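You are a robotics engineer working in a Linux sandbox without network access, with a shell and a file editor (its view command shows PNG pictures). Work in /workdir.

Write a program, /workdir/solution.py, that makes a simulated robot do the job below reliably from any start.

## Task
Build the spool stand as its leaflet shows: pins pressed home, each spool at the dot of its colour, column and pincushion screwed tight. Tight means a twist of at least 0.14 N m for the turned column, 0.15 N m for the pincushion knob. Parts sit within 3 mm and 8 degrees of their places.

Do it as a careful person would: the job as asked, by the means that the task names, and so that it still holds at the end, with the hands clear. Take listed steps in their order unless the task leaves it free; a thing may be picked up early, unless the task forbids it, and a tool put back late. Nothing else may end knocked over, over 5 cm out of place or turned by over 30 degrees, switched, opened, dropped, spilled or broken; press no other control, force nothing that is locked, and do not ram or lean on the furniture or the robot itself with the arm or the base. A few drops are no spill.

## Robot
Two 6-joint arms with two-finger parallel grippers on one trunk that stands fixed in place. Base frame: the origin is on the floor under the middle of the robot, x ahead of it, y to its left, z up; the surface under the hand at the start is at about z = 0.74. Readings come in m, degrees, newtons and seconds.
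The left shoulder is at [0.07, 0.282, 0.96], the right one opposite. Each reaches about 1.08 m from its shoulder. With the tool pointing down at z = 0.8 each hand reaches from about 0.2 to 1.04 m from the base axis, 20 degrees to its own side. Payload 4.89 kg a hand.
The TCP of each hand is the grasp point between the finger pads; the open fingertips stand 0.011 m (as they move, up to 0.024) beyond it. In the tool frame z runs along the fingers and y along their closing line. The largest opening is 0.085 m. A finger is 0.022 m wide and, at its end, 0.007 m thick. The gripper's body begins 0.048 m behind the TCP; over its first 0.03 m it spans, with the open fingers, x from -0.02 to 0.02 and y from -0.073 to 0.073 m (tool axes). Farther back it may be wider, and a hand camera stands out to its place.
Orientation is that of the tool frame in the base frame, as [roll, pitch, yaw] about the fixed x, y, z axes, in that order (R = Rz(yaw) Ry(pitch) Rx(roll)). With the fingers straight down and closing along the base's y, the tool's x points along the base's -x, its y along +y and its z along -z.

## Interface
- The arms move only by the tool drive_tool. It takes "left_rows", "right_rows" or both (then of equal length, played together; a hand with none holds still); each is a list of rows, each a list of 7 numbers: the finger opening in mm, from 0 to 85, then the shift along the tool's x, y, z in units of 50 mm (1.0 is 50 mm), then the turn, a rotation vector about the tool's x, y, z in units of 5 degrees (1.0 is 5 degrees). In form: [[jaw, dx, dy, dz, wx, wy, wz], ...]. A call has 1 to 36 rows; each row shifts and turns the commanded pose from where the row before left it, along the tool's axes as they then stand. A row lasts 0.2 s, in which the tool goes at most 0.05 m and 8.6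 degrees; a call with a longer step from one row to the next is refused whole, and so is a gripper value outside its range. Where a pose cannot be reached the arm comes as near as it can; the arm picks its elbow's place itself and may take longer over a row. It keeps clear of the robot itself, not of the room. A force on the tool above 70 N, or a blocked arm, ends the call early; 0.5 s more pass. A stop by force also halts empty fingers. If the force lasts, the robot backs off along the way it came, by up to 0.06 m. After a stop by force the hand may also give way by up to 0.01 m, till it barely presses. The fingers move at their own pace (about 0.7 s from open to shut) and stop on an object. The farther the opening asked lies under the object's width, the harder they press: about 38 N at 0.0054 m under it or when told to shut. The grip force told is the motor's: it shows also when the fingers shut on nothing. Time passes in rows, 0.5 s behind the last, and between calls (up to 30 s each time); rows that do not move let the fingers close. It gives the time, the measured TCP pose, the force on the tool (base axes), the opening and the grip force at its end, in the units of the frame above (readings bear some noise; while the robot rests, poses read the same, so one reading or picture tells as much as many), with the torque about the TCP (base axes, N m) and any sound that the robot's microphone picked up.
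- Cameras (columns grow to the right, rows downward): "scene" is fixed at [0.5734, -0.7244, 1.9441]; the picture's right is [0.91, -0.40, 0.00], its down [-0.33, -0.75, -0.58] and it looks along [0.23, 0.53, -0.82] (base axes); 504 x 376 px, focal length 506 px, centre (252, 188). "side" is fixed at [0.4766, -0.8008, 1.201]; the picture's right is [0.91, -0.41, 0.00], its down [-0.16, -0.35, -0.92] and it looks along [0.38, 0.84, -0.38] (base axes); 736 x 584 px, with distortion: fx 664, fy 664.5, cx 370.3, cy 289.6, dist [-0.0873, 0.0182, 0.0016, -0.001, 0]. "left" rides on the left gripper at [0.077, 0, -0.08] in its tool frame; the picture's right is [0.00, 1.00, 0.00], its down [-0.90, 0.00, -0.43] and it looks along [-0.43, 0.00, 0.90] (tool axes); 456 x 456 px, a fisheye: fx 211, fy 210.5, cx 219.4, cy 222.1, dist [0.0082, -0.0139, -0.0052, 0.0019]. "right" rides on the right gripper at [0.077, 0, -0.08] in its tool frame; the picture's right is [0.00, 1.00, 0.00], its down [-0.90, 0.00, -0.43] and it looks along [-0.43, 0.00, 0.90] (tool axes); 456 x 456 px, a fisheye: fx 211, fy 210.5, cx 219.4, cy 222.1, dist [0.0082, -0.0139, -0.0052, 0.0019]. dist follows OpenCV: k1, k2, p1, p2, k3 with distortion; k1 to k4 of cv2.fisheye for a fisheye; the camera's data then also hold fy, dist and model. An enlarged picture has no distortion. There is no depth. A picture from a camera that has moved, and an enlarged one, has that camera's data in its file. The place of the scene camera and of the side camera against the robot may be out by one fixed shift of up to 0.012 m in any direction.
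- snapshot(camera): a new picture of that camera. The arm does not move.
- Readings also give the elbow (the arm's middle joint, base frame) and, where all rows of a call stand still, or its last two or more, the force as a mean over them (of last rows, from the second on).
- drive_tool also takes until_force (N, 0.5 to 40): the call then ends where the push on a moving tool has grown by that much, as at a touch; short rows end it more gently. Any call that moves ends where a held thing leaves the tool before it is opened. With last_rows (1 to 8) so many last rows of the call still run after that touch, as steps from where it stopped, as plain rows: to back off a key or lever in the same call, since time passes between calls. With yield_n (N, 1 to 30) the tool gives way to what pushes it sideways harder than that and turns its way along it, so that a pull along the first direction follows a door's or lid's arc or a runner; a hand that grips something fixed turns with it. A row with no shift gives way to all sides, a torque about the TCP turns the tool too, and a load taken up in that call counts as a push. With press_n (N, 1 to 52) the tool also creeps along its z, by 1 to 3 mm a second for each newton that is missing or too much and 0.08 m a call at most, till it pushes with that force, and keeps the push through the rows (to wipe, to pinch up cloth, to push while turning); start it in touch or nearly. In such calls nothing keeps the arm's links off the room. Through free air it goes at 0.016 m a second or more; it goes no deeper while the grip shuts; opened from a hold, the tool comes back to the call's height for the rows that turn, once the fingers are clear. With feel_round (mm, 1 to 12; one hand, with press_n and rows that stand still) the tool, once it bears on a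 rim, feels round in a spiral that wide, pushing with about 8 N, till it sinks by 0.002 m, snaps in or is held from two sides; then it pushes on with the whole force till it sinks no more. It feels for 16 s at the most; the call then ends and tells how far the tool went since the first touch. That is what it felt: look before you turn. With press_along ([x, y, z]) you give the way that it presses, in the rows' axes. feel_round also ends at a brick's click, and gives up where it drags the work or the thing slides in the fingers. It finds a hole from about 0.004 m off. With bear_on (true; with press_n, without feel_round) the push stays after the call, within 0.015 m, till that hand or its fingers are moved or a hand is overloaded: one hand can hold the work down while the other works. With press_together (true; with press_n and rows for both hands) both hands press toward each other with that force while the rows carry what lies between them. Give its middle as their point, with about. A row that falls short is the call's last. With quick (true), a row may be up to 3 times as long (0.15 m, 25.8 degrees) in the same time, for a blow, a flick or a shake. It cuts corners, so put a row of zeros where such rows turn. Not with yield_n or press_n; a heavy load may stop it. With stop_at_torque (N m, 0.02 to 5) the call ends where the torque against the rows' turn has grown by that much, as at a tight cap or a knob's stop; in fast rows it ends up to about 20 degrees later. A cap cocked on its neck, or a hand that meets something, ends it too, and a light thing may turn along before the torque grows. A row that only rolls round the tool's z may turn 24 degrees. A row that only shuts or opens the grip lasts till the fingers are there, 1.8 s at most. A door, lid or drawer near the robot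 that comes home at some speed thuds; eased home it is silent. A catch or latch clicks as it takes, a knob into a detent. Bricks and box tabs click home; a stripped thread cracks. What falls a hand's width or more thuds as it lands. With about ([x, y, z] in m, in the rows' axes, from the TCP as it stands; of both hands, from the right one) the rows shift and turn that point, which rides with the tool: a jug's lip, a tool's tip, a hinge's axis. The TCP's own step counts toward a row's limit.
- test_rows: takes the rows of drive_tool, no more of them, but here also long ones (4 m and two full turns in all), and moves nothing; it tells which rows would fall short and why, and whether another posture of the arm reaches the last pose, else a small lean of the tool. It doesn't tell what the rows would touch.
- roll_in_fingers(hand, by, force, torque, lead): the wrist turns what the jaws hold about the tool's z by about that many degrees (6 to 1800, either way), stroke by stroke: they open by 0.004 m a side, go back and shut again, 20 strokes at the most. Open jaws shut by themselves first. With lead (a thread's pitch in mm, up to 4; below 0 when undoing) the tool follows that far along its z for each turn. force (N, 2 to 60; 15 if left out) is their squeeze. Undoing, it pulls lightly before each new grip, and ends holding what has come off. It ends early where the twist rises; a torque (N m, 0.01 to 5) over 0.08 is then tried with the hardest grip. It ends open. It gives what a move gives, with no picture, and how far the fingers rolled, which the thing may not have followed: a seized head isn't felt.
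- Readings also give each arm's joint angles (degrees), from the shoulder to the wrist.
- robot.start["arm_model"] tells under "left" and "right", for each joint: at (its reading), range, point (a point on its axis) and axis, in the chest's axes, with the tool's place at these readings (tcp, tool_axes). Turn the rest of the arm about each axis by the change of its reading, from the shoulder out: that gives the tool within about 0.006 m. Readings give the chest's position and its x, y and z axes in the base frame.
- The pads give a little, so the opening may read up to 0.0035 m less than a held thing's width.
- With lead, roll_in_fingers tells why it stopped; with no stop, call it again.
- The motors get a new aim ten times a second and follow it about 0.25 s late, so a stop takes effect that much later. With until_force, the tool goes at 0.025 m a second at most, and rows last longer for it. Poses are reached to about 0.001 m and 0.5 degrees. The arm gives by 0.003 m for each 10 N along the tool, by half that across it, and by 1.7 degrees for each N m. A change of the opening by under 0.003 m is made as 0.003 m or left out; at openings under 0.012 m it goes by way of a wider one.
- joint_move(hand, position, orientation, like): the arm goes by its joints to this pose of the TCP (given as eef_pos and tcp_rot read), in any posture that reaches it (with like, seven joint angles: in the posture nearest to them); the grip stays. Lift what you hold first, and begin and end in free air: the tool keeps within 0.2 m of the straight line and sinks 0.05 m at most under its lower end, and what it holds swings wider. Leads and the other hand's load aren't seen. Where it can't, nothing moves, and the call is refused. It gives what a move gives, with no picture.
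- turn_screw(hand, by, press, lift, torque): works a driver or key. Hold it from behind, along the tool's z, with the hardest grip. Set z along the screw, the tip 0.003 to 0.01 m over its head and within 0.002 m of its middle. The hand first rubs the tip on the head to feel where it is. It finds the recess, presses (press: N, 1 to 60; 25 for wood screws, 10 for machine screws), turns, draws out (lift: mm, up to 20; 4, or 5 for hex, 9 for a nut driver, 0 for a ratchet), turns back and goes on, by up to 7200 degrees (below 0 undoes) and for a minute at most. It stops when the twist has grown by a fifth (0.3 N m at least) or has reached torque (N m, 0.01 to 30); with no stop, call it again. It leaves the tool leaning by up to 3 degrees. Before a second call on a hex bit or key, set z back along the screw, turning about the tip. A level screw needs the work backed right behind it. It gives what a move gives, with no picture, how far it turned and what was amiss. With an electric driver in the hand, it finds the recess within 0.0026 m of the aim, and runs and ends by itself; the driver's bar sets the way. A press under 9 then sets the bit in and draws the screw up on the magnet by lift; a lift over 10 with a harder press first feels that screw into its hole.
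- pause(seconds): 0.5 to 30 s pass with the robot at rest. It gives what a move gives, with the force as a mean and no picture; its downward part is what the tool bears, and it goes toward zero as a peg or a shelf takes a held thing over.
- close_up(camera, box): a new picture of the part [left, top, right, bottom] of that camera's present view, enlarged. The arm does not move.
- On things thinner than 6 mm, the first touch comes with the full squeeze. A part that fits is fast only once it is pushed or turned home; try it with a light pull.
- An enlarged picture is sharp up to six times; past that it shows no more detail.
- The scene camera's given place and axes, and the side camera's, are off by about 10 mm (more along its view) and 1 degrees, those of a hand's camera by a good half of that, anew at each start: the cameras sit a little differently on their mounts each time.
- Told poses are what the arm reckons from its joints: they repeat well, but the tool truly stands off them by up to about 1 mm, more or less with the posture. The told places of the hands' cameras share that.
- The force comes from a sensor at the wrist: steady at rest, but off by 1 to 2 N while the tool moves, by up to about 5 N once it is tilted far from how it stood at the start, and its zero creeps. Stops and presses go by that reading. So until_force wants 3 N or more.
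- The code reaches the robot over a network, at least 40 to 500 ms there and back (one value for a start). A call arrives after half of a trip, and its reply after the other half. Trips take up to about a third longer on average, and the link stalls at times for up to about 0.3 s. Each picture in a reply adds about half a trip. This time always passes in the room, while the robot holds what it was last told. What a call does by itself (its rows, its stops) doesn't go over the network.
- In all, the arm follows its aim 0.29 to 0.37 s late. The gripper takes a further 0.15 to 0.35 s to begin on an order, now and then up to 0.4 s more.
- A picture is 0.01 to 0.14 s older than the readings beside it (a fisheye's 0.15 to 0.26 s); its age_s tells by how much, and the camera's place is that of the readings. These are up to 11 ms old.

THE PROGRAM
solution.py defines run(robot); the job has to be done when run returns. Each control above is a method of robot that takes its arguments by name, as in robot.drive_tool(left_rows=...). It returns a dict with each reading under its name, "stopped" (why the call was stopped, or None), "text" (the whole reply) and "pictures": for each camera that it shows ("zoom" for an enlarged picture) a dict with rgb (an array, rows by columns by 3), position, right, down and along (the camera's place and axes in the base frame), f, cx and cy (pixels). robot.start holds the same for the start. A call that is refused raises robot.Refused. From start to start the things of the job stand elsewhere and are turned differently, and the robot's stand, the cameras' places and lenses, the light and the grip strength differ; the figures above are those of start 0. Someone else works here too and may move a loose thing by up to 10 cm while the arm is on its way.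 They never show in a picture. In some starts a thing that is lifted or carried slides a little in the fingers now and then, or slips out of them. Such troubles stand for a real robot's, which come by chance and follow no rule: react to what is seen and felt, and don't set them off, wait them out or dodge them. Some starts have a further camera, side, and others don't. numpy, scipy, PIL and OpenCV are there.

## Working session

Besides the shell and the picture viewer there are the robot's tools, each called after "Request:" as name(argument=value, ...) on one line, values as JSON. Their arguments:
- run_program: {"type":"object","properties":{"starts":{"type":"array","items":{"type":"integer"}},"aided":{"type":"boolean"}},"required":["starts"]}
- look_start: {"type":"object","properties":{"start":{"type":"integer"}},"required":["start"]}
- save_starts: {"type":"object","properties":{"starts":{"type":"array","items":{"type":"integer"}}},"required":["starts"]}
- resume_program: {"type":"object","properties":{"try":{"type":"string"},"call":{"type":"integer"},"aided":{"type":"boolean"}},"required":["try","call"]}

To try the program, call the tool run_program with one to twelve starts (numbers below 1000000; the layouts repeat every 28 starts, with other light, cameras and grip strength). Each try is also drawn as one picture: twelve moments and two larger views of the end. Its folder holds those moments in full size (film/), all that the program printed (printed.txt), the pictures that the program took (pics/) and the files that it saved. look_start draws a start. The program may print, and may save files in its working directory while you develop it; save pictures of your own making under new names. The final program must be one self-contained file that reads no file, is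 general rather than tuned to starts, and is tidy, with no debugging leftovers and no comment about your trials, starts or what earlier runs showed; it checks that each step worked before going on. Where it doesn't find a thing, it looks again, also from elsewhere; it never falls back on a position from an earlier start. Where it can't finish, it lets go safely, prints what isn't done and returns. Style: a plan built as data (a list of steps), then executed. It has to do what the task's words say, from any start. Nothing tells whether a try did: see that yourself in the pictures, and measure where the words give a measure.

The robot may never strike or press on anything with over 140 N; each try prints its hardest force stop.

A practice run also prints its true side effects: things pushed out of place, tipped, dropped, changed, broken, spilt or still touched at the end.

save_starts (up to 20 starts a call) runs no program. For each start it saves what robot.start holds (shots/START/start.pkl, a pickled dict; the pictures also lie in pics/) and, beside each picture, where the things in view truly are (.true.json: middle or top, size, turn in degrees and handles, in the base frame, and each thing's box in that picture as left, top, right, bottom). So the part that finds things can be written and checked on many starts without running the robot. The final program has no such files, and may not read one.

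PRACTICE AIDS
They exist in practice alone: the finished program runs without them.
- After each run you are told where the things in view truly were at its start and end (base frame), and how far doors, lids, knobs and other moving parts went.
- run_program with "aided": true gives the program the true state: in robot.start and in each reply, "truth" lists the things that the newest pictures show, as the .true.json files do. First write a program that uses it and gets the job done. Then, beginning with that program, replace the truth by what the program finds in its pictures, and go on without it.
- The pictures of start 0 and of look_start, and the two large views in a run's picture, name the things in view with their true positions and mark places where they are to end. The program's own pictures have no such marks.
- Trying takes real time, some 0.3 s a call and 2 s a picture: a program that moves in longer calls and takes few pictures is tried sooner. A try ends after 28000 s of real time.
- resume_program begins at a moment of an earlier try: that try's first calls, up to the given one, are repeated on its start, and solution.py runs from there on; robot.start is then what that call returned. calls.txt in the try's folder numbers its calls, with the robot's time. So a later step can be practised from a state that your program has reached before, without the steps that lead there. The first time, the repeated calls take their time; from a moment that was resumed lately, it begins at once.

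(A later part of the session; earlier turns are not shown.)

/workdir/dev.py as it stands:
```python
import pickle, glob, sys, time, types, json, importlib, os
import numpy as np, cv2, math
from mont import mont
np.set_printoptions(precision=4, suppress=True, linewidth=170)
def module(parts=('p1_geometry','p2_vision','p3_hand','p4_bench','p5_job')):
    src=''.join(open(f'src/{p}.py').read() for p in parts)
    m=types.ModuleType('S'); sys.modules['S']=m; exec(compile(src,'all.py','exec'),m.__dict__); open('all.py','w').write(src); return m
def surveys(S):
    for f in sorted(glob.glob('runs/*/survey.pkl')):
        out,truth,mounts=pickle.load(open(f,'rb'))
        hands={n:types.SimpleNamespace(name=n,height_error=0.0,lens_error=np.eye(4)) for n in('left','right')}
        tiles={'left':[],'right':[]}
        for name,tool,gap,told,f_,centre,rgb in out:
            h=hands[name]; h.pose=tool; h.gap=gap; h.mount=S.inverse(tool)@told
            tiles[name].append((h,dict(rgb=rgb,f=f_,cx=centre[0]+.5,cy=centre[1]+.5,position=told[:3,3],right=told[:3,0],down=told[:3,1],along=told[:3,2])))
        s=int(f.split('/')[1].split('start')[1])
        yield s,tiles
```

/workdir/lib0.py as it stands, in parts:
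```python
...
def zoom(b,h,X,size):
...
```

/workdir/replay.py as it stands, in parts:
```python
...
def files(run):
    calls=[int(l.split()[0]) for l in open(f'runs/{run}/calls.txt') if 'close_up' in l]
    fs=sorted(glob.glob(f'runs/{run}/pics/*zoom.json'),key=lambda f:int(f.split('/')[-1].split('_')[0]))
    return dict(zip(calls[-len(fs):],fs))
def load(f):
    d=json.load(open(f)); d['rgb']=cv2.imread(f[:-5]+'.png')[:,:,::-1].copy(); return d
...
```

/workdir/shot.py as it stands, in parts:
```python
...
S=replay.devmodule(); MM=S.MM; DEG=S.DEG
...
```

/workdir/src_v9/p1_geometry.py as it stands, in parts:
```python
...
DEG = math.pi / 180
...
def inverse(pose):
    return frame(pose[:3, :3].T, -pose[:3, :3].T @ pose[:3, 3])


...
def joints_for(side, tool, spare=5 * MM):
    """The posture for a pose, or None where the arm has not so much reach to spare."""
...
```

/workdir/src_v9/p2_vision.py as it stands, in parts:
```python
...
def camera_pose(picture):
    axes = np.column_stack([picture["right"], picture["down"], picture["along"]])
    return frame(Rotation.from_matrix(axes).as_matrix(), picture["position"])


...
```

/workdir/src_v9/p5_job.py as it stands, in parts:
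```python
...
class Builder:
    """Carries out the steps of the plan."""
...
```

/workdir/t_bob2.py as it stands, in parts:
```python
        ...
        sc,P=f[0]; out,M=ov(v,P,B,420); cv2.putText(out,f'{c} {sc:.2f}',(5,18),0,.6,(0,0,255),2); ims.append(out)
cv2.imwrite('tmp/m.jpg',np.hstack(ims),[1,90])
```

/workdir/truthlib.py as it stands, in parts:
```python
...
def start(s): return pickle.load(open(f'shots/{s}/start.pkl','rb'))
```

View /workdir/runs/029_start640/film.png

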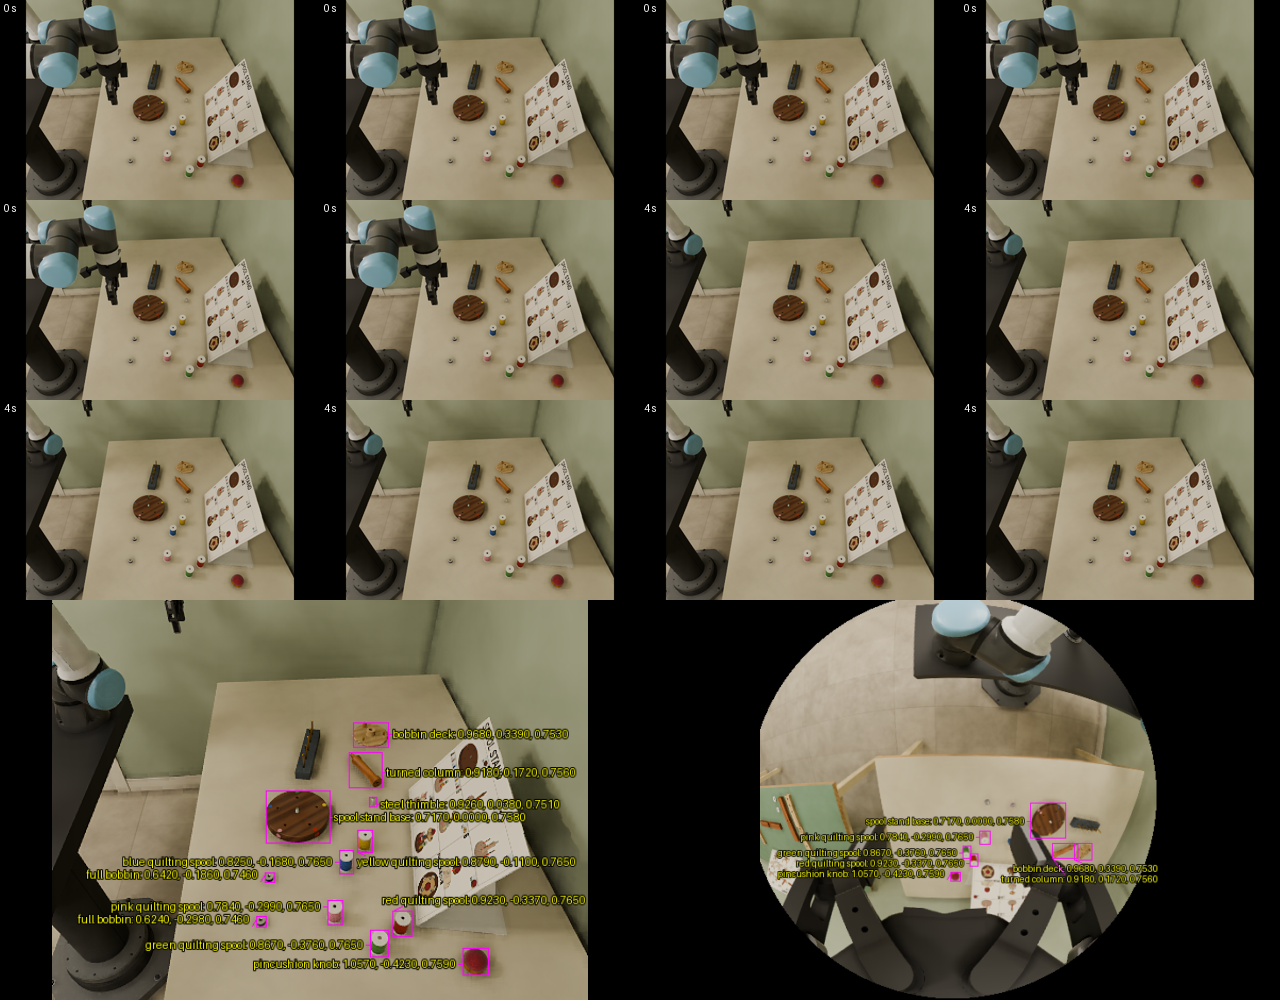

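```bash
cd /workdir; python - <<'E'
import pickle,glob,numpy as np
for f in sorted(glob.glob('shots/*/start.pkl'),key=lambda f:int(f.split('/')[1]))[-14:]:
    s=pickle.load(open(f,'rb')); print(f,np.round(s['left_eef_pos'],3),np.round(s['right_eef_pos'],3),np.round(s['left_tcp_rot']),np.round(s['right_tcp_rot']))
s=pickle.load(open('shots/640/start.pkl','rb'))
print({k:v for k,v in s.items() if k not in('pictures','arm_model','text')})
E
python - <<'E'
import glob,json,cv2,numpy as np
fs=sorted(glob.glob('/workdir/runs/029_start638/pics/*.png'))
print([f.split('/')[-1][:-4] for f in fs])
E
grep -n "def lifted" -B3 -A14 src/p1_geometry.py; grep -n "def posture" -A32 src/p1_geometry.py;  grep -n "def joints_for" -A26 src/p1_geometry.py; grep -n "def arm_at" -A26 src/p1_geometry.py
```

```text
shots/17/start.pkl [0.58  0.222 1.045] [ 0.564 -0.264  0.99 ] [-180.    0. -180.] [180.  -0. 180.]
shots/18/start.pkl [0.694 0.369 1.046] [ 0.528 -0.189  0.999] [-180.    0.  180.] [ 180.    0. -180.]
shots/19/start.pkl [0.558 0.403 1.045] [ 0.641 -0.085  1.005] [180.   0. 180.] [-180.    0.  180.]
shots/20/start.pkl [0.67  0.418 1.051] [ 0.549 -0.109  1.082] [180.   0. 180.] [ 180.    0. -180.]
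shots/21/start.pkl [0.633 0.302 1.071] [ 0.611 -0.193  1.066] [180.   0. 180.] [-180.    0.  180.]
shots/22/start.pkl [0.522 0.358 1.062] [ 0.667 -0.222  1.015] [180.   0. 180.] [-180.    0. -180.]
shots/23/start.pkl [0.517 0.316 1.012] [ 0.62  -0.198  1.053] [-180.    0.  180.] [180.   0. 180.]
shots/24/start.pkl [0.618 0.315 1.055] [ 0.622 -0.28   1.021] [180.   0. 180.] [180.   0. 180.]
shots/25/start.pkl [0.657 0.296 1.052] [ 0.697 -0.306  1.027] [-180.    0. -180.] [ 180.   -0. -180.]
shots/26/start.pkl [0.59  0.252 1.009] [ 0.705 -0.261  0.989] [-180.    0.  180.] [-180.   -0.  180.]
shots/27/start.pkl [0.543 0.255 1.03 ] [ 0.534 -0.172  1.082] [-180.    0. -180.] [ 180.    0. -180.]
shots/635/start.pkl [0.602 0.466 1.062] [ 0.594 -0.108  1.016] [180.   0. 180.] [ 180.    0. -180.]
shots/638/start.pkl [0.502 0.251 1.053] [ 0.538 -0.154  1.025] [ 180.    0. -180.] [180.  -0. 180.]
shots/640/start.pkl [0.371 0.635 1.001] [ 0.599 -0.199  1.061] [ 180.    0. -180.] [ 180.    0. -180.]
{'stopped': None, 't': 0.0, 'left_eef_pos': [0.3706, 0.6354, 1.0006], 'left_tcp_rot': [180.0, 0.0, -180.0], 'left_ft_force': [0.0, 0.0, 0.0], 'left_ft_torque': [0.0, 0.0, 0.0], 'left_finger_gap': 0.0853, 'left_grip_force': 0.2, 'left_joint angles': [-55.5, -16.1, 0.0, 124.8, 108.7, 90.0, -55.6], 'left_elbow': [-0.0009, 0.319, 1.3679], 'right_eef_pos': [0.5992, -0.1991, 1.0612], 'right_tcp_rot': [180.0, 0.0, -180.0], 'right_ft_force': [0.0, 0.0, 0.0], 'right_ft_torque': [0.0, 0.0, 0.0], 'right_finger_gap': 0.0853, 'right_grip_force': 0.0, 'right_joint angles': [9.0, 11.2, 0.0, 89.7, 100.8, 90.0, 9.0], 'right_elbow': [0.1399, -0.4, 1.377], 'chest position': [-0.0, -0.0, 0.9601], 'chest axes': [[1.0, -0.0004, 0.0], [0.0004, 1.0, 0.0], [0.0, 0.0, 1.0]]}
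['000_left', '000_right', '000_scene', '000_side', '004_zoom', '005_zoom', '006_zoom', '007_zoom', '008_zoom', '009_zoom', '013_zoom', '014_zoom', '015_zoom', '016_zoom', '017_zoom', '019_zoom', '024_zoom', '027_zoom', '030_zoom', '033_zoom', '036_zoom', '039_zoom', '044_zoom', '047_zoom', '050_zoom', '053_zoom', '055_zoom', '058_zoom', '062_zoom', '063_zoom', '064_zoom', '065_zoom', '066_zoom', '067_zoom', '071_zoom', '072_zoom', '073_zoom', '074_zoom', '075_zoom', '076_zoom', '079_zoom', '088_zoom', '092_zoom', '100_zoom', '109_zoom', '117_zoom', '125_zoom', '131_zoom', '132_zoom', '143_zoom', '153_zoom', '163_zoom', '171_zoom', '191_zoom', '194_zoom', '200_zoom', '201_zoom', '207_zoom', '208_zoom', '213_zoom', '214_zoom', '219_zoom', '220_zoom', '227_zoom', '228_zoom', '229_zoom', '230_zoom', '231_zoom', '232_zoom', '236_zoom', '237_zoom', '238_zoom', '239_zoom', '240_zoom', '241_zoom', '247_zoom', '248_zoom', '253_zoom', '254_zoom', '260_zoom', '261_zoom', '266_zoom', '267_zoom', '273_zoom', '274_zoom', '275_zoom', '276_zoom', '277_zoom', '278_zoom', '282_zoom', '283_zoom', '284_zoom', '285_zoom', '286_zoom', '287_zoom', '292_zoom', '293_zoom', '299_zoom', '300_zoom', '305_zoom', '306_zoom', '312_zoom', '313_zoom', '320_zoom', '321_zoom', '322_zoom', '323_zoom', '324_zoom', '325_zoom', '328_zoom', '329_zoom', '330_zoom', '331_zoom', '332_zoom', '333_zoom', '338_zoom', '339_zoom', '345_zoom', '346_zoom', '351_zoom', '352_zoom', '357_zoom', '358_zoom', '365_zoom', '366_zoom', '367_zoom', '368_zoom', '369_zoom', '370_zoom', '373_zoom', '374_zoom', '375_zoom', '376_zoom', '377_zoom', '378_zoom', '383_zoom', '384_zoom', '390_zoom', '391_zoom', '396_zoom', '397_zoom', '402_zoom', '403_zoom', '409_zoom', '410_zoom', '411_zoom', '412_zoom', '413_zoom', '414_zoom', '418_zoom',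 '419_zoom', '420_zoom', '421_zoom', '422_zoom', '423_zoom', '427_zoom', '428_zoom', '436_zoom', '444_zoom', '445_zoom', '446_zoom', '447_zoom', '448_zoom', '449_zoom', '452_zoom', '453_zoom', '454_zoom', '455_zoom', '456_zoom', '457_zoom', '460_zoom', '461_zoom', '462_zoom', '463_zoom', '464_zoom', '465_zoom', '469_zoom', '470_zoom', '471_zoom', '472_zoom', '473_zoom', '474_zoom', '477_zoom', '479_zoom', '481_zoom']
160-    return joints if fits else None
161-
162-
163:def lifted(joints, height):
164-    """The posture with the tool so much higher; at full stretch the tool also comes nearer."""
165-    span = arm_span(joints)
166-    longest, up = max(np.linalg.norm(span), UPPER_ARM + FOREARM - 5 * MM), span[1] + height
167-    out = min(span[0], math.sqrt(max(longest ** 2 - up ** 2, 0.0)))
168-    return np.array([joints[0], *elbow_angles(out, up), *joints[3:]])
169-
170-
171-def arm_at(side, joints):
172-    """The tool's pose, and the arm's links as (start, end, radius)."""
173-    pan, upper, fore, pitch, lean, roll = joints
174-    ahead, across = arm_plane(pan)
175-    inward = -side * across
176-    elbow = shoulder(side) + UPPER_ARM * (ahead * math.sin(upper) + UP * math.cos(upper))
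177-    knuckle = elbow + FOREARM * (ahead * math.sin(fore) + UP * math.cos(fore))
140:def posture(side, tool):
141-    """The joints for a pose: pan, upper arm, forearm and wrist link from upright, sideways lean and roll."""
142-    x, y, z = tool[:3, :3].T
143-    wrist = tool[:3, 3] - WRIST_TO_TCP * z - shoulder(side)
144-    pan = heading(wrist) + side * math.asin(min(1.0, WRIST_ASIDE / math.hypot(wrist[0], wrist[1])))
145-    ahead, across = arm_plane(pan)
146-    pitch = math.atan2(z @ ahead, -z[2])
147-    link = ahead * math.cos(pitch) + UP * math.sin(pitch)
148-    knuckle = wrist - WRIST_AHEAD * link
149-    return np.array([pan, *elbow_angles(knuckle @ ahead, knuckle[2]), pitch,
150-                     math.asin(np.clip(z @ across, -1, 1)), math.atan2(y @ -link, x @ -link)])
151-
152-
153-def joints_for(side, tool, spare=5 * MM):
154-    """The posture for a pose, or None where the arm has not so much reach to spare."""
155-    joints = posture(side, tool)
156-    fore, pitch, lean, roll = joints[2:] / DEG
157-    span = arm_span(joints)
158-    fits = (span[0] > 0.12 and 0.3 < np.linalg.norm(span) < UPPER_ARM + FOREARM - spare - 0.01 * MM
159-            and abs(lean) < 62 and abs(pitch) < 80 and abs(roll) < 176 - spare / MM and fore + pitch > 40)
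160-    return joints if fits else None
161-
162-
163-def lifted(joints, height):
164-    """The posture with the tool so much higher; at full stretch the tool also comes nearer."""
165-    span = arm_span(joints)
166-    longest, up = max(np.linalg.norm(span), UPPER_ARM + FOREARM - 5 * MM), span[1] + height
167-    out = min(span[0], math.sqrt(max(longest ** 2 - up ** 2, 0.0)))
168-    return np.array([joints[0], *elbow_angles(out, up), *joints[3:]])
169-
170-
171-def arm_at(side, joints):
172-    """The tool's pose, and the arm's links as (start, end, radius)."""
153:def joints_for(side, tool, spare=5 * MM):
154-    """The posture for a pose, or None where the arm has not so much reach to spare."""
155-    joints = posture(side, tool)
156-    fore, pitch, lean, roll = joints[2:] / DEG
157-    span = arm_span(joints)
158-    fits = (span[0] > 0.12 and 0.3 < np.linalg.norm(span) < UPPER_ARM + FOREARM - spare - 0.01 * MM
159-            and abs(lean) < 62 and abs(pitch) < 80 and abs(roll) < 176 - spare / MM and fore + pitch > 40)
160-    return joints if fits else None
161-
162-
163-def lifted(joints, height):
164-    """The posture with the tool so much higher; at full stretch the tool also comes nearer."""
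165-    span = arm_span(joints)
166-    longest, up = max(np.linalg.norm(span), UPPER_ARM + FOREARM - 5 * MM), span[1] + height
167-    out = min(span[0], math.sqrt(max(longest ** 2 - up ** 2, 0.0)))
168-    return np.array([joints[0], *elbow_angles(out, up), *joints[3:]])
169-
170-
171-def arm_at(side, joints):
172-    """The tool's pose, and the arm's links as (start, end, radius)."""
173-    pan, upper, fore, pitch, lean, roll = joints
174-    ahead, across = arm_plane(pan)
175-    inward = -side * across
176-    elbow = shoulder(side) + UPPER_ARM * (ahead * math.sin(upper) + UP * math.cos(upper))
177-    knuckle = elbow + FOREARM * (ahead * math.sin(fore) + UP * math.cos(fore))
178-    link = ahead * math.cos(pitch) + UP * math.sin(pitch)
179-    wrist = knuckle + WRIST_ASIDE * inward + WRIST_AHEAD * link
171:def arm_at(side, joints):
172-    """The tool's pose, and the arm's links as (start, end, radius)."""
173-    pan, upper, fore, pitch, lean, roll = joints
174-    ahead, across = arm_plane(pan)
175-    inward = -side * across
176-    elbow = shoulder(side) + UPPER_ARM * (ahead * math.sin(upper) + UP * math.cos(upper))
177-    knuckle = elbow + FOREARM * (ahead * math.sin(fore) + UP * math.cos(fore))
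178-    link = ahead * math.cos(pitch) + UP * math.sin(pitch)
179-    wrist = knuckle + WRIST_ASIDE * inward + WRIST_AHEAD * link
180-    z = math.cos(lean) * (ahead * math.sin(pitch) - UP * math.cos(pitch)) + math.sin(lean) * across
181-    axes = np.column_stack([-link, np.cross(link, z), z])
182-    tool = frame(axes, wrist + WRIST_TO_TCP * z) @ turn(z=-roll)
183-    links = [(shoulder(side) + 0.138 * inward, elbow + 0.138 * inward, 0.07),
184-             (elbow, knuckle, 0.055),
185-             (knuckle - 0.02 * inward, knuckle + WRIST_ASIDE * inward, 0.05),
186-             (wrist - (WRIST_AHEAD + 0.02) * link, wrist, 0.05),
187-             (wrist - 0.02 * z, wrist + 0.085 * z, 0.047)]
188-    return tool, links
189-
190-
191-# ---------------------------------------------------------------- the gripper
192-
193-PAD_HALF_WIDTH = 11 * MM
194-WIDEST = 85 * MM
195-
196-
197-def fingertip(gap):
```

```bash
cd /workdir; cat > mz.py <<'E'
import sys,cv2,numpy as np
run,cols,size=sys.argv[1],int(sys.argv[2]),int(sys.argv[3]); ims=[]
for c in sys.argv[4].split(','):
    im=cv2.imread(f'runs/{run}/pics/{int(c):03d}_zoom.png'); k=size/max(im.shape[:2]); im=cv2.resize(im,None,fx=k,fy=k,interpolation=cv2.INTER_AREA)
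    o=np.zeros((size,size,3),np.uint8); o[:im.shape[0],:im.shape[1]]=im[:size,:size]; cv2.putText(o,c,(5,20),0,.7,(0,0,255),2); ims.append(o)
while len(ims)%cols: ims.append(ims[0]*0)
cv2.imwrite('tmp/m.jpg',np.vstack([np.hstack(ims[i:i+cols]) for i in range(0,len(ims),cols)]),[1,88])
E
python mz.py 029_start638 4 480 171,191,194,200,201,207,208,213,214,219,220,247; cat runs/029_start638/pics/200_zoom.json; sed -n 165,215p runs/029_start638/calls.txt | tr '\n' ';'; cat shot.py
```

```text
{"position": [0.6927, -0.1363, 0.9234], "right": [-0.8565, 0.5161, -0.0052], "down": [0.391, 0.6553, 0.6462], "along": [0.337, 0.5514, -0.7631], "f": 565.3, "cx": 222.5, "cy": 145.6, "age_s": 0.227}165 512.8 s drive_tool;166 518.9 s drive_tool;167 519.2 s close_up;168 520.9 s close_up;169 523.2 s drive_tool;170 524.8 s drive_tool;171 527.3 s drive_tool;172 530.0 s drive_tool;173 530.2 s close_up;174 531.6 s close_up;175 533.8 s drive_tool;176 535.4 s drive_tool;177 537.9 s drive_tool;178 539.6 s drive_tool;179 539.9 s close_up;180 541.7 s close_up;181 543.7 s drive_tool;182 545.2 s drive_tool;183 547.5 s drive_tool;184 549.9 s drive_tool;185 550.2 s close_up;186 551.9 s close_up;187 554.0 s drive_tool;188 555.6 s drive_tool;189 558.1 s drive_tool;190 560.2 s drive_tool;191 568.3 s drive_tool;192 568.5 s close_up;193 569.0 s close_up;194 569.4 s close_up;195 569.8 s close_up;196 570.2 s close_up;197 570.6 s close_up;198 575.2 s drive_tool;199 578.7 s drive_tool;200 580.4 s drive_tool;201 580.8 s close_up;202 581.2 s close_up;203 581.6 s close_up;204 582.0 s close_up;205 582.4 s close_up;206 582.8 s close_up;207 589.6 s drive_tool;208 593.1 s drive_tool;209 601.4 s drive_tool;210 602.7 s drive_tool;211 603.0 s close_up;212 604.5 s close_up;213 606.3 s drive_tool;214 607.8 s drive_tool;215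 610.2 s drive_tool;"""Exact replay of a picture with the state that the program had when it took it."""
from dev import *; import replay, re, functools
S=replay.devmodule(); MM=S.MM; DEG=S.DEG
def rundir(start): return sorted(glob.glob(f'runs/*_start{start}'))[-1][5:]
def shot(start,call,pano=False):
    run=rundir(start) if isinstance(start,int) else start
    st=pickle.load(open(f'runs/{run}/p{call:04d}.pkl','rb')); b=S._restore(None,st); h=b.bench.hands[st['looker']=='right']
    F=replay.files(run)
    v=S.View(S.stitched([replay.load(F[c]) for c in range(call-5,call+1)]) if pano else replay.load(F[call]),h)
    if h.table_colour is None: h.table_colour=v.median(S.grid(np.arange(0.58,1,0.015),np.arange(-0.4,0.4,0.025),[S.TABLE]))
    h.look=lambda *a:v
    return b,h,v
def lines(pattern,batch='012'):
    for d in sorted(glob.glob(f'runs/{batch}_start*')):
        for l in open(d+'/log.txt'):
            m=re.match(r'\[(\d+) \d+s\] +(.*)',l)
            if m and (q:=re.match(pattern,m[2])): yield d[5:],int(m[1]),q
```

View /workdir/tmp/m.jpg

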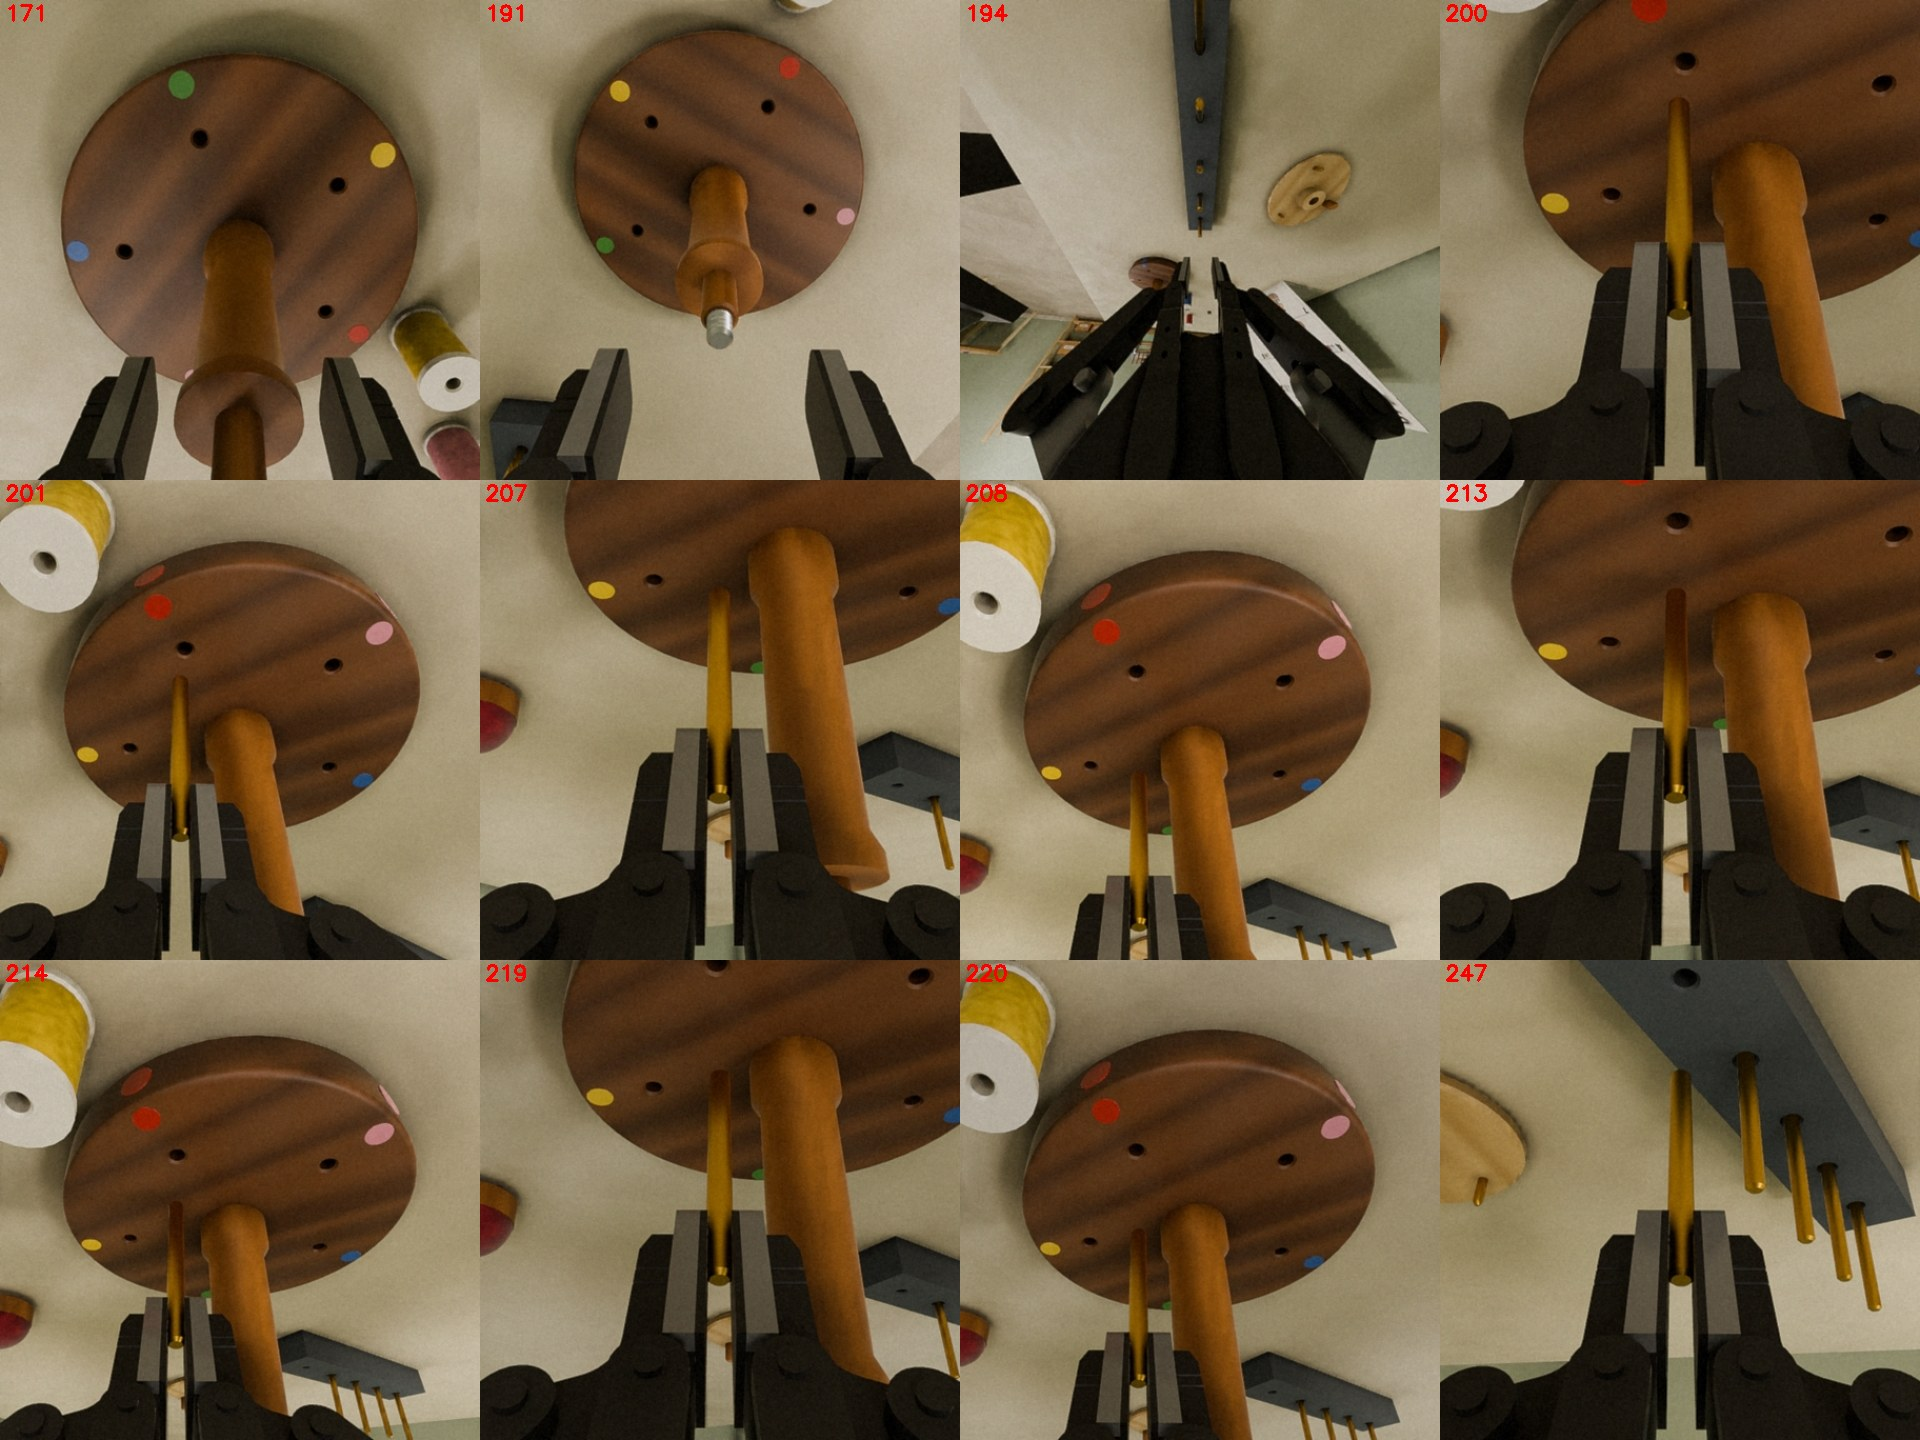

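```bash
cd /workdir; cat > t_638.py <<'E'
from shot import *
import json
np.set_printoptions(precision=4,suppress=True)
class R: pass
R.start=pickle.load(open('shots/638/start.pkl','rb'))
b=S.Builder(R); run='029_start638'; F=replay.files(run)
for c in (191,194,200,207,213,219,247,253,260,266,292,299,305,312,338,345,351,357,383,390,396,402,427,436):
    p=replay.load(F[c]); T=S.camera_pose(p)@S.inverse(b.bench.hands[0].mount)
    print(c,T[:3,3],'z',T[:3,2].round(2),'y',T[:3,1].round(2),'f',p['f'],[None if (j:=S.joints_for(s,T)) is None else (j/DEG).round() for s in (1,-1)])
E
python t_638.py; sed -n 150,300p runs/029_start638/calls.txt | awk '{d=$2-p; p=$2; printf "%s%s:%.1f ", $1,substr($4,1,1),d}'; echo; grep -h -A14 "take pin 1" runs/026_start622/log.txt | cut -c1-200 | head -40
```

```text
150d:475.6 151d:2.5 152d:2.6 153d:2.5 154d:2.6 155d:1.5 156d:1.5 157d:1.6 158d:2.3 159c:0.3 160d:10.1 161c:0.3 162d:1.8 163d:4.1 164d:1.6 165d:1.9 166d:6.1 167c:0.3 168c:1.7 169d:2.3 170d:1.6 171d:2.5 172d:2.7 173c:0.2 174c:1.4 175d:2.2 176d:1.6 177d:2.5 178d:1.7 179c:0.3 180c:1.8 181d:2.0 182d:1.5 183d:2.3 184d:2.4 185c:0.3 186c:1.7 187d:2.1 188d:1.6 189d:2.5 190d:2.1 191d:8.1 192c:0.2 193c:0.5 194c:0.4 195c:0.4 196c:0.4 197c:0.4 198d:4.6 199d:3.5 200d:1.7 201c:0.4 202c:0.4 203c:0.4 204c:0.4 205c:0.4 206c:0.4 207d:6.8 208d:3.5 209d:8.3 210d:1.3 211c:0.3 212c:1.5 213d:1.8 214d:1.5 215d:2.4 216d:2.5 217c:0.3 218c:1.8 219d:2.1 220d:1.5 221d:2.4 222d:1.8 223c:0.3 224c:2.0 225d:1.8 226d:1.6 227d:2.3 228d:2.3 229c:0.3 230c:1.6 231d:1.9 232d:1.6 233d:2.5 234d:1.9 235d:6.4 236c:0.3 237c:0.4 238c:0.3 239c:0.5 240c:0.4 241c:0.4 242d:4.4 243d:3.4 244c:0.3 245c:0.3 246c:0.4 247c:0.4 248c:0.5 249c:0.4 250d:8.1 251d:3.3 252d:8.3 253d:1.3 254c:0.3 255c:2.0 256d:1.8 257d:1.5 258d:2.4 259d:2.5 260c:0.3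 261c:1.8 262d:2.3 263d:1.5 264d:2.4 265d:1.8 266c:0.2 267c:1.8 268d:1.9 269d:1.5 270d:2.6 271d:1.6 272d:2.3 273c:0.2 274c:1.8 275d:2.0 276d:1.5 277d:2.5 278d:2.0 279d:6.2 280c:0.2 281c:0.4 282c:0.4 283c:0.6 284c:0.4 285c:0.5 286d:4.8 287d:3.6 288c:0.3 289c:0.4 290c:0.4 291c:0.5 292c:0.3 293c:0.5 294d:6.9 295d:3.5 296d:8.3 297d:1.1 298c:0.3 299c:1.6 300d:1.9 
[160 499s]  take pin 1 left slant -15 for press [688.2  13.2 750.1]
[162 511s]   fit rack share 0.93 moved [-0.4 -1.1  0. ] turned [0. 0. 0.] at [720.6 228.6 752.6] 
[163 513s]     l n3  [726.5 310.7 881. ] roll -70.7 F [-0.5 -0.5  0.8] Tz 0.01 gap 24.0 gf 0.0  
[164 517s]     l n16 {'until_force': 5} [725.6 308.7 811.7] roll -70.5 F [-0.8 -0.4  0.7] Tz 0.01 gap 24.0 gf 0.0  
[165 519s]     l n1  [725.5 308.6 811.8] roll -70.4 F [-0.7 -0.6  0.7] Tz 0.03 gap 6.0 gf 32.1  
[166 521s]     l n5  [725.4 308.6 841.8] roll -70.4 F [-0.3 -0.8  0.3] Tz 0.0 gap 6.0 gf 31.9  
[168 526s]   fit pin 1 in hand share 0.61 moved [ 8.7 -0.  14. ] turned [-0.  14.5  0.1] at [682.9  15.4 818.8] 
[169 526s]   fit base share 0.86 moved [-0.1 -0.3 -0.1] turned [0. 0. 0.] at [740.3  -0.7 752. ] 
[170 530s]     l n4  [680.6  16.9 875.7] roll -7.0 F [-0.6 -0.8  1.7] Tz 0.03 gap 6.0 gf 32.5  
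[171 532s]     l n3  [680.6  16.9 875.7] roll -7.0 F [-0.7 -0.9  1.1] Tz 0.07 gap 6.0 gf 32.3  
[172 536s]     l n19 {'until_force': 4} [681.3  16.4 842.5] roll -6.9 F [-0.1 -0.7  1.6] Tz 0.03 gap 6.0 gf 32.6 stopped in row 13 (left hand): the force on the tool changed by as much as was asked; t
[172 536s]       left 10.9
[173 539s]     l n10 {'press_n': 8.15} [681.1  16.5 842.4] roll -6.9 F [-1.4 -0.1  7.2] Tz 0.05 gap 6.0 gf 32.6  
[173 539s]       left 10.9
[174 542s]     l n14 {'press_n': 5.15} [681.1  16.4 842.4] roll -6.9 F [-1.  -0.2  4.8] Tz 0.04 gap 6.0 gf 32.6  
--
[250 737s]  take pin 1 left slant -15 for press [688.9  13.3 750.1]
[252 742s]   fit rack share 0.91 moved [-0.7 -0.   0. ] turned [0.  0.  0.2] at [720.3 228.8 752.6] 
[253 744s]     l n3  [726.  308.9 881.4] roll -70.6 F [-0.7 -0.4  1. ] Tz 0.02 gap 24.0 gf 0.0  
[254 748s]     l n16 {'until_force': 5} [726.3 309.4 812.1] roll -70.6 F [-0.6 -0.8  0.9] Tz 0.02 gap 24.0 gf 0.1  
[255 750s]     l n1  [726.3 309.4 812.2] roll -70.6 F [-0.7 -0.9  0.9] Tz 0.02 gap 6.0 gf 31.8  
[256 752s]     l n5  [726.2 309.5 842.2] roll -70.6 F [-0.6 -0.6  0.3] Tz -0.01 gap 6.0 gf 31.6  
[258 757s]   fit pin 1 in hand share 0.86 moved [ 0.1 -0.3 -0.5] turned [-0.2 -0.1 -0. ] at [689.   13.  835.6] 
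[259 757s]   fit base share 0.83 moved [-0.7 -0.2 -0.2] turned [ 0.   0.  -0.1] at [740.4  -0.4 751.9] 
[260 762s]     l n3  [689.1  13.7 860.1] roll -7.8 F [-0.1 -0.3  0.9] Tz 0.01 gap 6.0 gf 32.2  
[261 763s]     l n3  [689.1  13.7 860.2] roll -7.8 F [-0.1 -0.4  1. ] Tz 0.01 gap 6.0 gf 32.2  
[262 767s]     l n19 {'until_force': 4} [688.2  13.8 823.8] roll -7.8 F [-0.7 -0.4 -1.3] Tz 0.02 gap 6.0 gf 32.1 stopped in row 15 (left hand): the force on the tool changed by as much as was asked; t
[262 767s]       left 7.7
[263 770s]     l n9 {'press_n': 8.01} [688.4  13.6 821.2] roll -7.8 F [-1.5  0.8  6.5] Tz 0.0 gap 6.0 gf 32.3  
[263 770s]       left 5.1
[264 772s]     l n8 {'press_n': 17.01} [688.6  13.5 815.7] roll -7.8 F [-2.   1.  13.1] Tz 0.0 gap 6.0 gf 31.6  {'heard': 'snap'}Traceback (most recent call last):
  File "/workdir/t_638.py", line 8, in <module>
    p=replay.load(F[c]); T=S.camera_pose(p)@S.inverse(b.bench.hands[0].mount)
                  ~^^^
KeyError: 191
```

```bash
cd /workdir; python - <<'E'
import glob
fs=sorted(glob.glob('/workdir/runs/029_start635/pics/*zoom.png'))
print(' '.join(f.split('/')[-1][:3] for f in fs))
E
awk '{d=$2-p; p=$2; printf "%s%s:%.1f ", $1,substr($4,1,1),d}' runs/029_start635/calls.txt | tr ' ' '\n' | sed -n 180,400p | tr '\n' ' '
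```

```text
004 005 006 007 008 009 013 014 015 016 017 018 023 026 029 032 035 038 043 046 049 051 054 056 060 061 062 063 064 065 069 070 071 072 073 074 077 086 090 099 100 101 102 103 105 109 110 111 112 113 114 118 121 127 136 143 152 159 160 170 179 188 198 222 224 230 231 242 244 251 252 262 264 271 272 287 288 303 304 318 319 330 331 332 333 334 335 338 339 340 341 342 343 348 349 364 365 372 378 379 391 392 406 409 415 416 427 429 436 437 447 450 458 459 465 467 474 475 482 484 491 492 498 500 508 509 515 517 524 525 532 535 542 543 550 555 562 569 575 576 587 596 606 616 625 634 644 663 664 667 675 676 685 688 694 695 704 706 719 720 721 722 723 724 728 729 730 731 732 733 735 737 743 744 751
180d:2.4 181d:2.3 182d:2.4 183d:2.3 184d:2.4 185d:1.5 186d:1.3 187d:1.4 188d:2.1 189c:0.1 190d:8.6 191c:0.0 192d:1.5 193d:4.0 194d:1.6 195d:1.7 196d:5.5 197c:0.1 198c:1.4 199d:1.8 200d:1.4 201d:3.5 202d:2.7 203d:2.4 204d:1.3 205d:1.4 206d:1.3 207d:2.2 208c:0.1 209d:6.4 210c:0.1 211d:1.5 212d:4.0 213d:1.5 214d:1.8 215d:5.8 216c:0.1 217c:1.4 218d:1.7 219d:1.3 220d:3.4 221d:2.8 222d:2.3 223d:1.4 224d:1.3 225d:1.4 226d:2.2 227c:0.0 228d:6.7 229c:0.0 230d:1.7 231d:4.1 232d:1.6 233d:1.7 234d:5.3 235c:0.1 236c:1.1 237d:1.8 238d:1.3 239d:2.9 240d:3.2 241d:3.6 242d:3.1 243d:3.6 244d:3.1 245d:3.6 246d:3.2 247d:1.3 248d:1.4 249d:2.9 250c:0.0 251c:1.0 252d:2.0 253d:1.3 254d:2.9 255d:3.2 256d:3.5 257d:3.2 258d:3.5 259d:3.2 260d:3.5 261d:3.2 262d:1.4 263d:1.3 264d:2.0 265c:0.1 266c:0.9 267d:1.7 268d:1.4 269d:3.1 270d:3.0 271d:3.5 272d:3.0 273d:3.6 274d:2.9 275d:3.6 276d:2.9 277d:1.4 278d:2.5 279c:0.1 280c:1.5 281d:1.9 282d:1.4 283d:4.1 284d:2.4 285d:2.3 286d:1.4 287d:1.4 288d:1.9 289d:2.0 290d:6.2 291c:0.1 292c:0.1 293c:0.1 294c:0.2 295c:0.0 296c:0.1 297d:4.1 298d:3.2 299c:0.0 300c:0.1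 301c:0.1 302c:0.1 303c:0.2 304c:0.1 305d:7.1 306d:3.2 307d:7.6 308c:0.1 309c:1.5 310d:1.6 311d:1.4 312d:3.2 313d:3.3 314d:3.6 315d:3.3 316d:3.6 317d:3.3 318d:3.6 319d:3.3 320d:1.4 321d:1.4 322d:2.5 323c:0.1 324c:1.1 325d:2.1 326d:1.3 327d:4.6 328d:1.2 329d:2.1 330d:4.3 331c:0.1 332d:1.6 333d:4.0 334d:1.5 335d:1.8 336d:5.5 337c:0.0 338c:1.2 339d:1.8 340d:1.3 341d:3.6 342d:2.7 343d:2.4 344d:2.4 345d:1.3 346d:1.4 347d:1.9 348d:2.6 349c:0.1 350c:1.4 351d:1.9 352d:1.3 353d:3.4 354d:2.7 355d:3.6 356d:2.5 357d:2.4 358d:2.3 359d:1.4 360d:2.0 361d:1.3 362d:1.4 363d:2.1 364c:0.1 365d:5.5 366c:0.1 367d:1.6 368d:4.2 369d:1.5 370d:1.8 371d:6.7 372c:0.0 373c:1.6 374d:1.9 375d:1.4 376d:3.5 377d:2.6 378d:2.4 379d:1.3 380d:1.4 381d:1.3 382d:1.4 383d:2.1 384c:0.1 385d:6.4 386c:0.1 387d:1.6 388d:4.2 389d:1.5 390d:1.8 391d:5.0 392c:0.1 393c:1.1 394d:1.9 395d:1.3 396d:3.4 397d:2.8 398d:2.3 399d:1.4 400d:1.3 
```

```bash
cd /workdir; sed -n 1,40p replay.py; cat > t_638.py <<'E'
from shot import *
np.set_printoptions(precision=4,suppress=True,linewidth=200)
class R: pass
R.start=pickle.load(open('shots/638/start.pkl','rb'))
b=S.Builder(R); run='029_start638'; F=replay.files(run)
for c in (161,167,173,179,185,211,217,223,229,254,260,266,273):
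    p=replay.load(F[c]); T=S.camera_pose(p)@S.inverse(b.bench.hands[0].mount)
    print(c,F[c][-12:],T[:3,3],'z',T[:3,2].round(2),'y',T[:3,1].round(2),'f',p['f'],[None if (j:=S.joints_for(s,T)) is None else (j/DEG).round() for s in (1,-1)])
E
python t_638.py
```

```text
"""Offline access to a run's pictures."""
import re, json, glob, types, numpy as np, cv2, math, functools
def calib(S, run):
    out={}
    for line in open(f'runs/{run}/log.txt'):
        m=re.search(r'calibrated (\w+) \[(.*?)\] \[(.*?)\] (\S+)',line)
        if m:
            t=np.array(m[2].split(),float)/1000; w=np.array(m[3].split(),float)/10*S.DEG
            out[m[1]]=(S.shift(*t)@S.turn(*w), float(m[4])/1000)
    return out
@functools.cache
def files(run):
    calls=[int(l.split()[0]) for l in open(f'runs/{run}/calls.txt') if 'close_up' in l]
    fs=sorted(glob.glob(f'runs/{run}/pics/*zoom.json'),key=lambda f:int(f.split('/')[-1].split('_')[0]))
    return dict(zip(calls[-len(fs):],fs))
def load(f):
    d=json.load(open(f)); d['rgb']=cv2.imread(f[:-5]+'.png')[:,:,::-1].copy(); return d
TILT=math.atan2(0.4316,0.9021)
def nominal(S):
    return S.frame(np.column_stack([[0,1,0],[-math.cos(TILT),0,-math.sin(TILT)],[-math.sin(TILT),0,math.cos(TILT)]]),[0.077,0,-0.0797])
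def view(S, run, call, name, gap=0.085, cal=None):
    d=load(files(run)[call])
    lens,h=(cal or calib(S,run))[name]
    hand=types.SimpleNamespace(name=name,height_error=h,lens_error=lens,gap=gap,pose=S.raised(S.camera_pose(d)@S.inverse(nominal(S)),h),table_colour=np.array([170.,160,135]),mount=nominal(S))
    return S.View(d,hand)

def pano(S, run, last, name, cal=None, gap=0.085):
    """The panorama whose last tile is this call."""
    tiles=[load(files(run)[c]) for c in range(last-5,last+1)]
    v0=view(S,run,last,name,gap,cal); v=S.View(S.stitched(tiles),v0.hand)
    v.hand.table_colour=v.median(S.grid(np.arange(0.58,1,0.015),np.arange(-0.4,0.4,0.025),[0.74]))
    return v
def devmodule():
    import os, sys
    src=''.join(open(f'/workdir/{os.environ.get("SRC","src")}/{p}.py').read() for p in ('p1_geometry','p2_vision','p3_hand','p4_bench','p5_job'))
    m=types.ModuleType('S'); sys.modules['S']=m; exec(compile(src,'all.py','exec'),m.__dict__); open('/workdir/all.py','w').write(src)
    d=open('/workdir/src/devlog.py').read(); exec(d[d.index('def _restore'):d.index("_wrap(Builder, 'attempt'")],m.__dict__)
    return m
def state(S, run, call):
    import pickle
161 94_zoom.json [0.7871 0.2424 0.8814] z [ 0.09 -0.24 -0.97] y [ 0.94  0.35 -0.  ] f 106.3 [array([  1.,  38., 119.,   5., -14., -70.]), None]
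167 00_zoom.json [ 0.7418 -0.0552  0.8658] z [ 0.14  0.22 -0.97] y [-0.86  0.52 -0.  ] f 565.3 [array([-30.,  55., 106.,   1.,  15.,  89.]), array([ 15.,  40., 121.,  11.,  10.,  43.])]
173 07_zoom.json [ 0.7382 -0.058   0.8838] z [ 0.26  0.41 -0.87] y [-0.83  0.55  0.01] f 548.7 [array([-34.,  56., 105.,  -1.,  29.,  91.]), array([ 12.,  37., 128.,  21.,  21.,  41.])]
179 13_zoom.json [ 0.7387 -0.0583  0.8537] z [ 0.27  0.41 -0.87] y [-0.83  0.55  0.  ] f 549.1 [array([-34.,  58., 108.,  -1.,  29.,  91.]), array([ 12.,  39., 132.,  22.,  20.,  41.])]
185 19_zoom.json [ 0.7371 -0.0584  0.8738] z [ 0.26  0.4  -0.88] y [-0.83  0.55  0.  ] f 550.0 [array([-34.,  56., 106.,  -0.,  28.,  90.]), array([ 12.,  37., 129.,  21.,  20.,  41.])]
211 47_zoom.json [0.7844 0.2373 0.8661] z [ 0.1   0.47 -0.88] y [-0.98  0.19 -0.01] f 553.7 [array([-13.,  45., 118.,  -0.,  29.,  92.]), array([ 29.,  69., 100.,  20.,  21.,  46.])]
217 53_zoom.json [0.784  0.2374 0.8857] z [ 0.1   0.48 -0.87] y [-0.98  0.19 -0.01] f 553.7 [array([-13.,  44., 115.,  -1.,  30.,  93.]), array([29., 68., 99., 20., 22., 46.])]
223 60_zoom.json [0.7841 0.2357 0.8558] z [ 0.1   0.48 -0.87] y [-0.98  0.19 -0.01] f 557.9 [array([-13.,  46., 119.,  -1.,  29.,  93.]), array([ 29.,  69., 102.,  20.,  22.,  47.])]
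229 66_zoom.json [0.7839 0.2356 0.8756] z [ 0.09  0.48 -0.87] y [-0.98  0.19  0.  ] f 557.9 [array([-13.,  45., 116.,  -2.,  29.,  93.]), array([ 29.,  68., 100.,  20.,  22.,  46.])]
254 92_zoom.json [0.7847 0.2358 0.8657] z [ 0.09  0.48 -0.87] y [-0.98  0.19 -0.  ] f 557.9 [array([-13.,  46., 117.,  -1.,  29.,  93.]), array([ 29.,  69., 101.,  20.,  22.,  46.])]
260 99_zoom.json [0.7851 0.2367 0.8862] z [ 0.08  0.48 -0.87] y [-0.98  0.19  0.01] f 561.8 [array([-13.,  44., 115.,  -2.,  29.,  92.]), array([29., 68., 97., 19., 22., 46.])]
266 05_zoom.json [0.7839 0.2348 0.8569] z [ 0.09  0.47 -0.88] y [-0.98  0.2   0.01] f 562.6 [array([-13.,  46., 118.,  -1.,  28.,  92.]), array([ 29.,  69., 101.,  19.,  21.,  46.])]
273 12_zoom.json [0.7842 0.2356 0.8771] z [ 0.08  0.47 -0.88] y [-0.98  0.19  0.01] f 567.0 [array([-13.,  45., 115.,  -2.,  29.,  92.]), array([29., 69., 98., 19., 22., 46.])]
```

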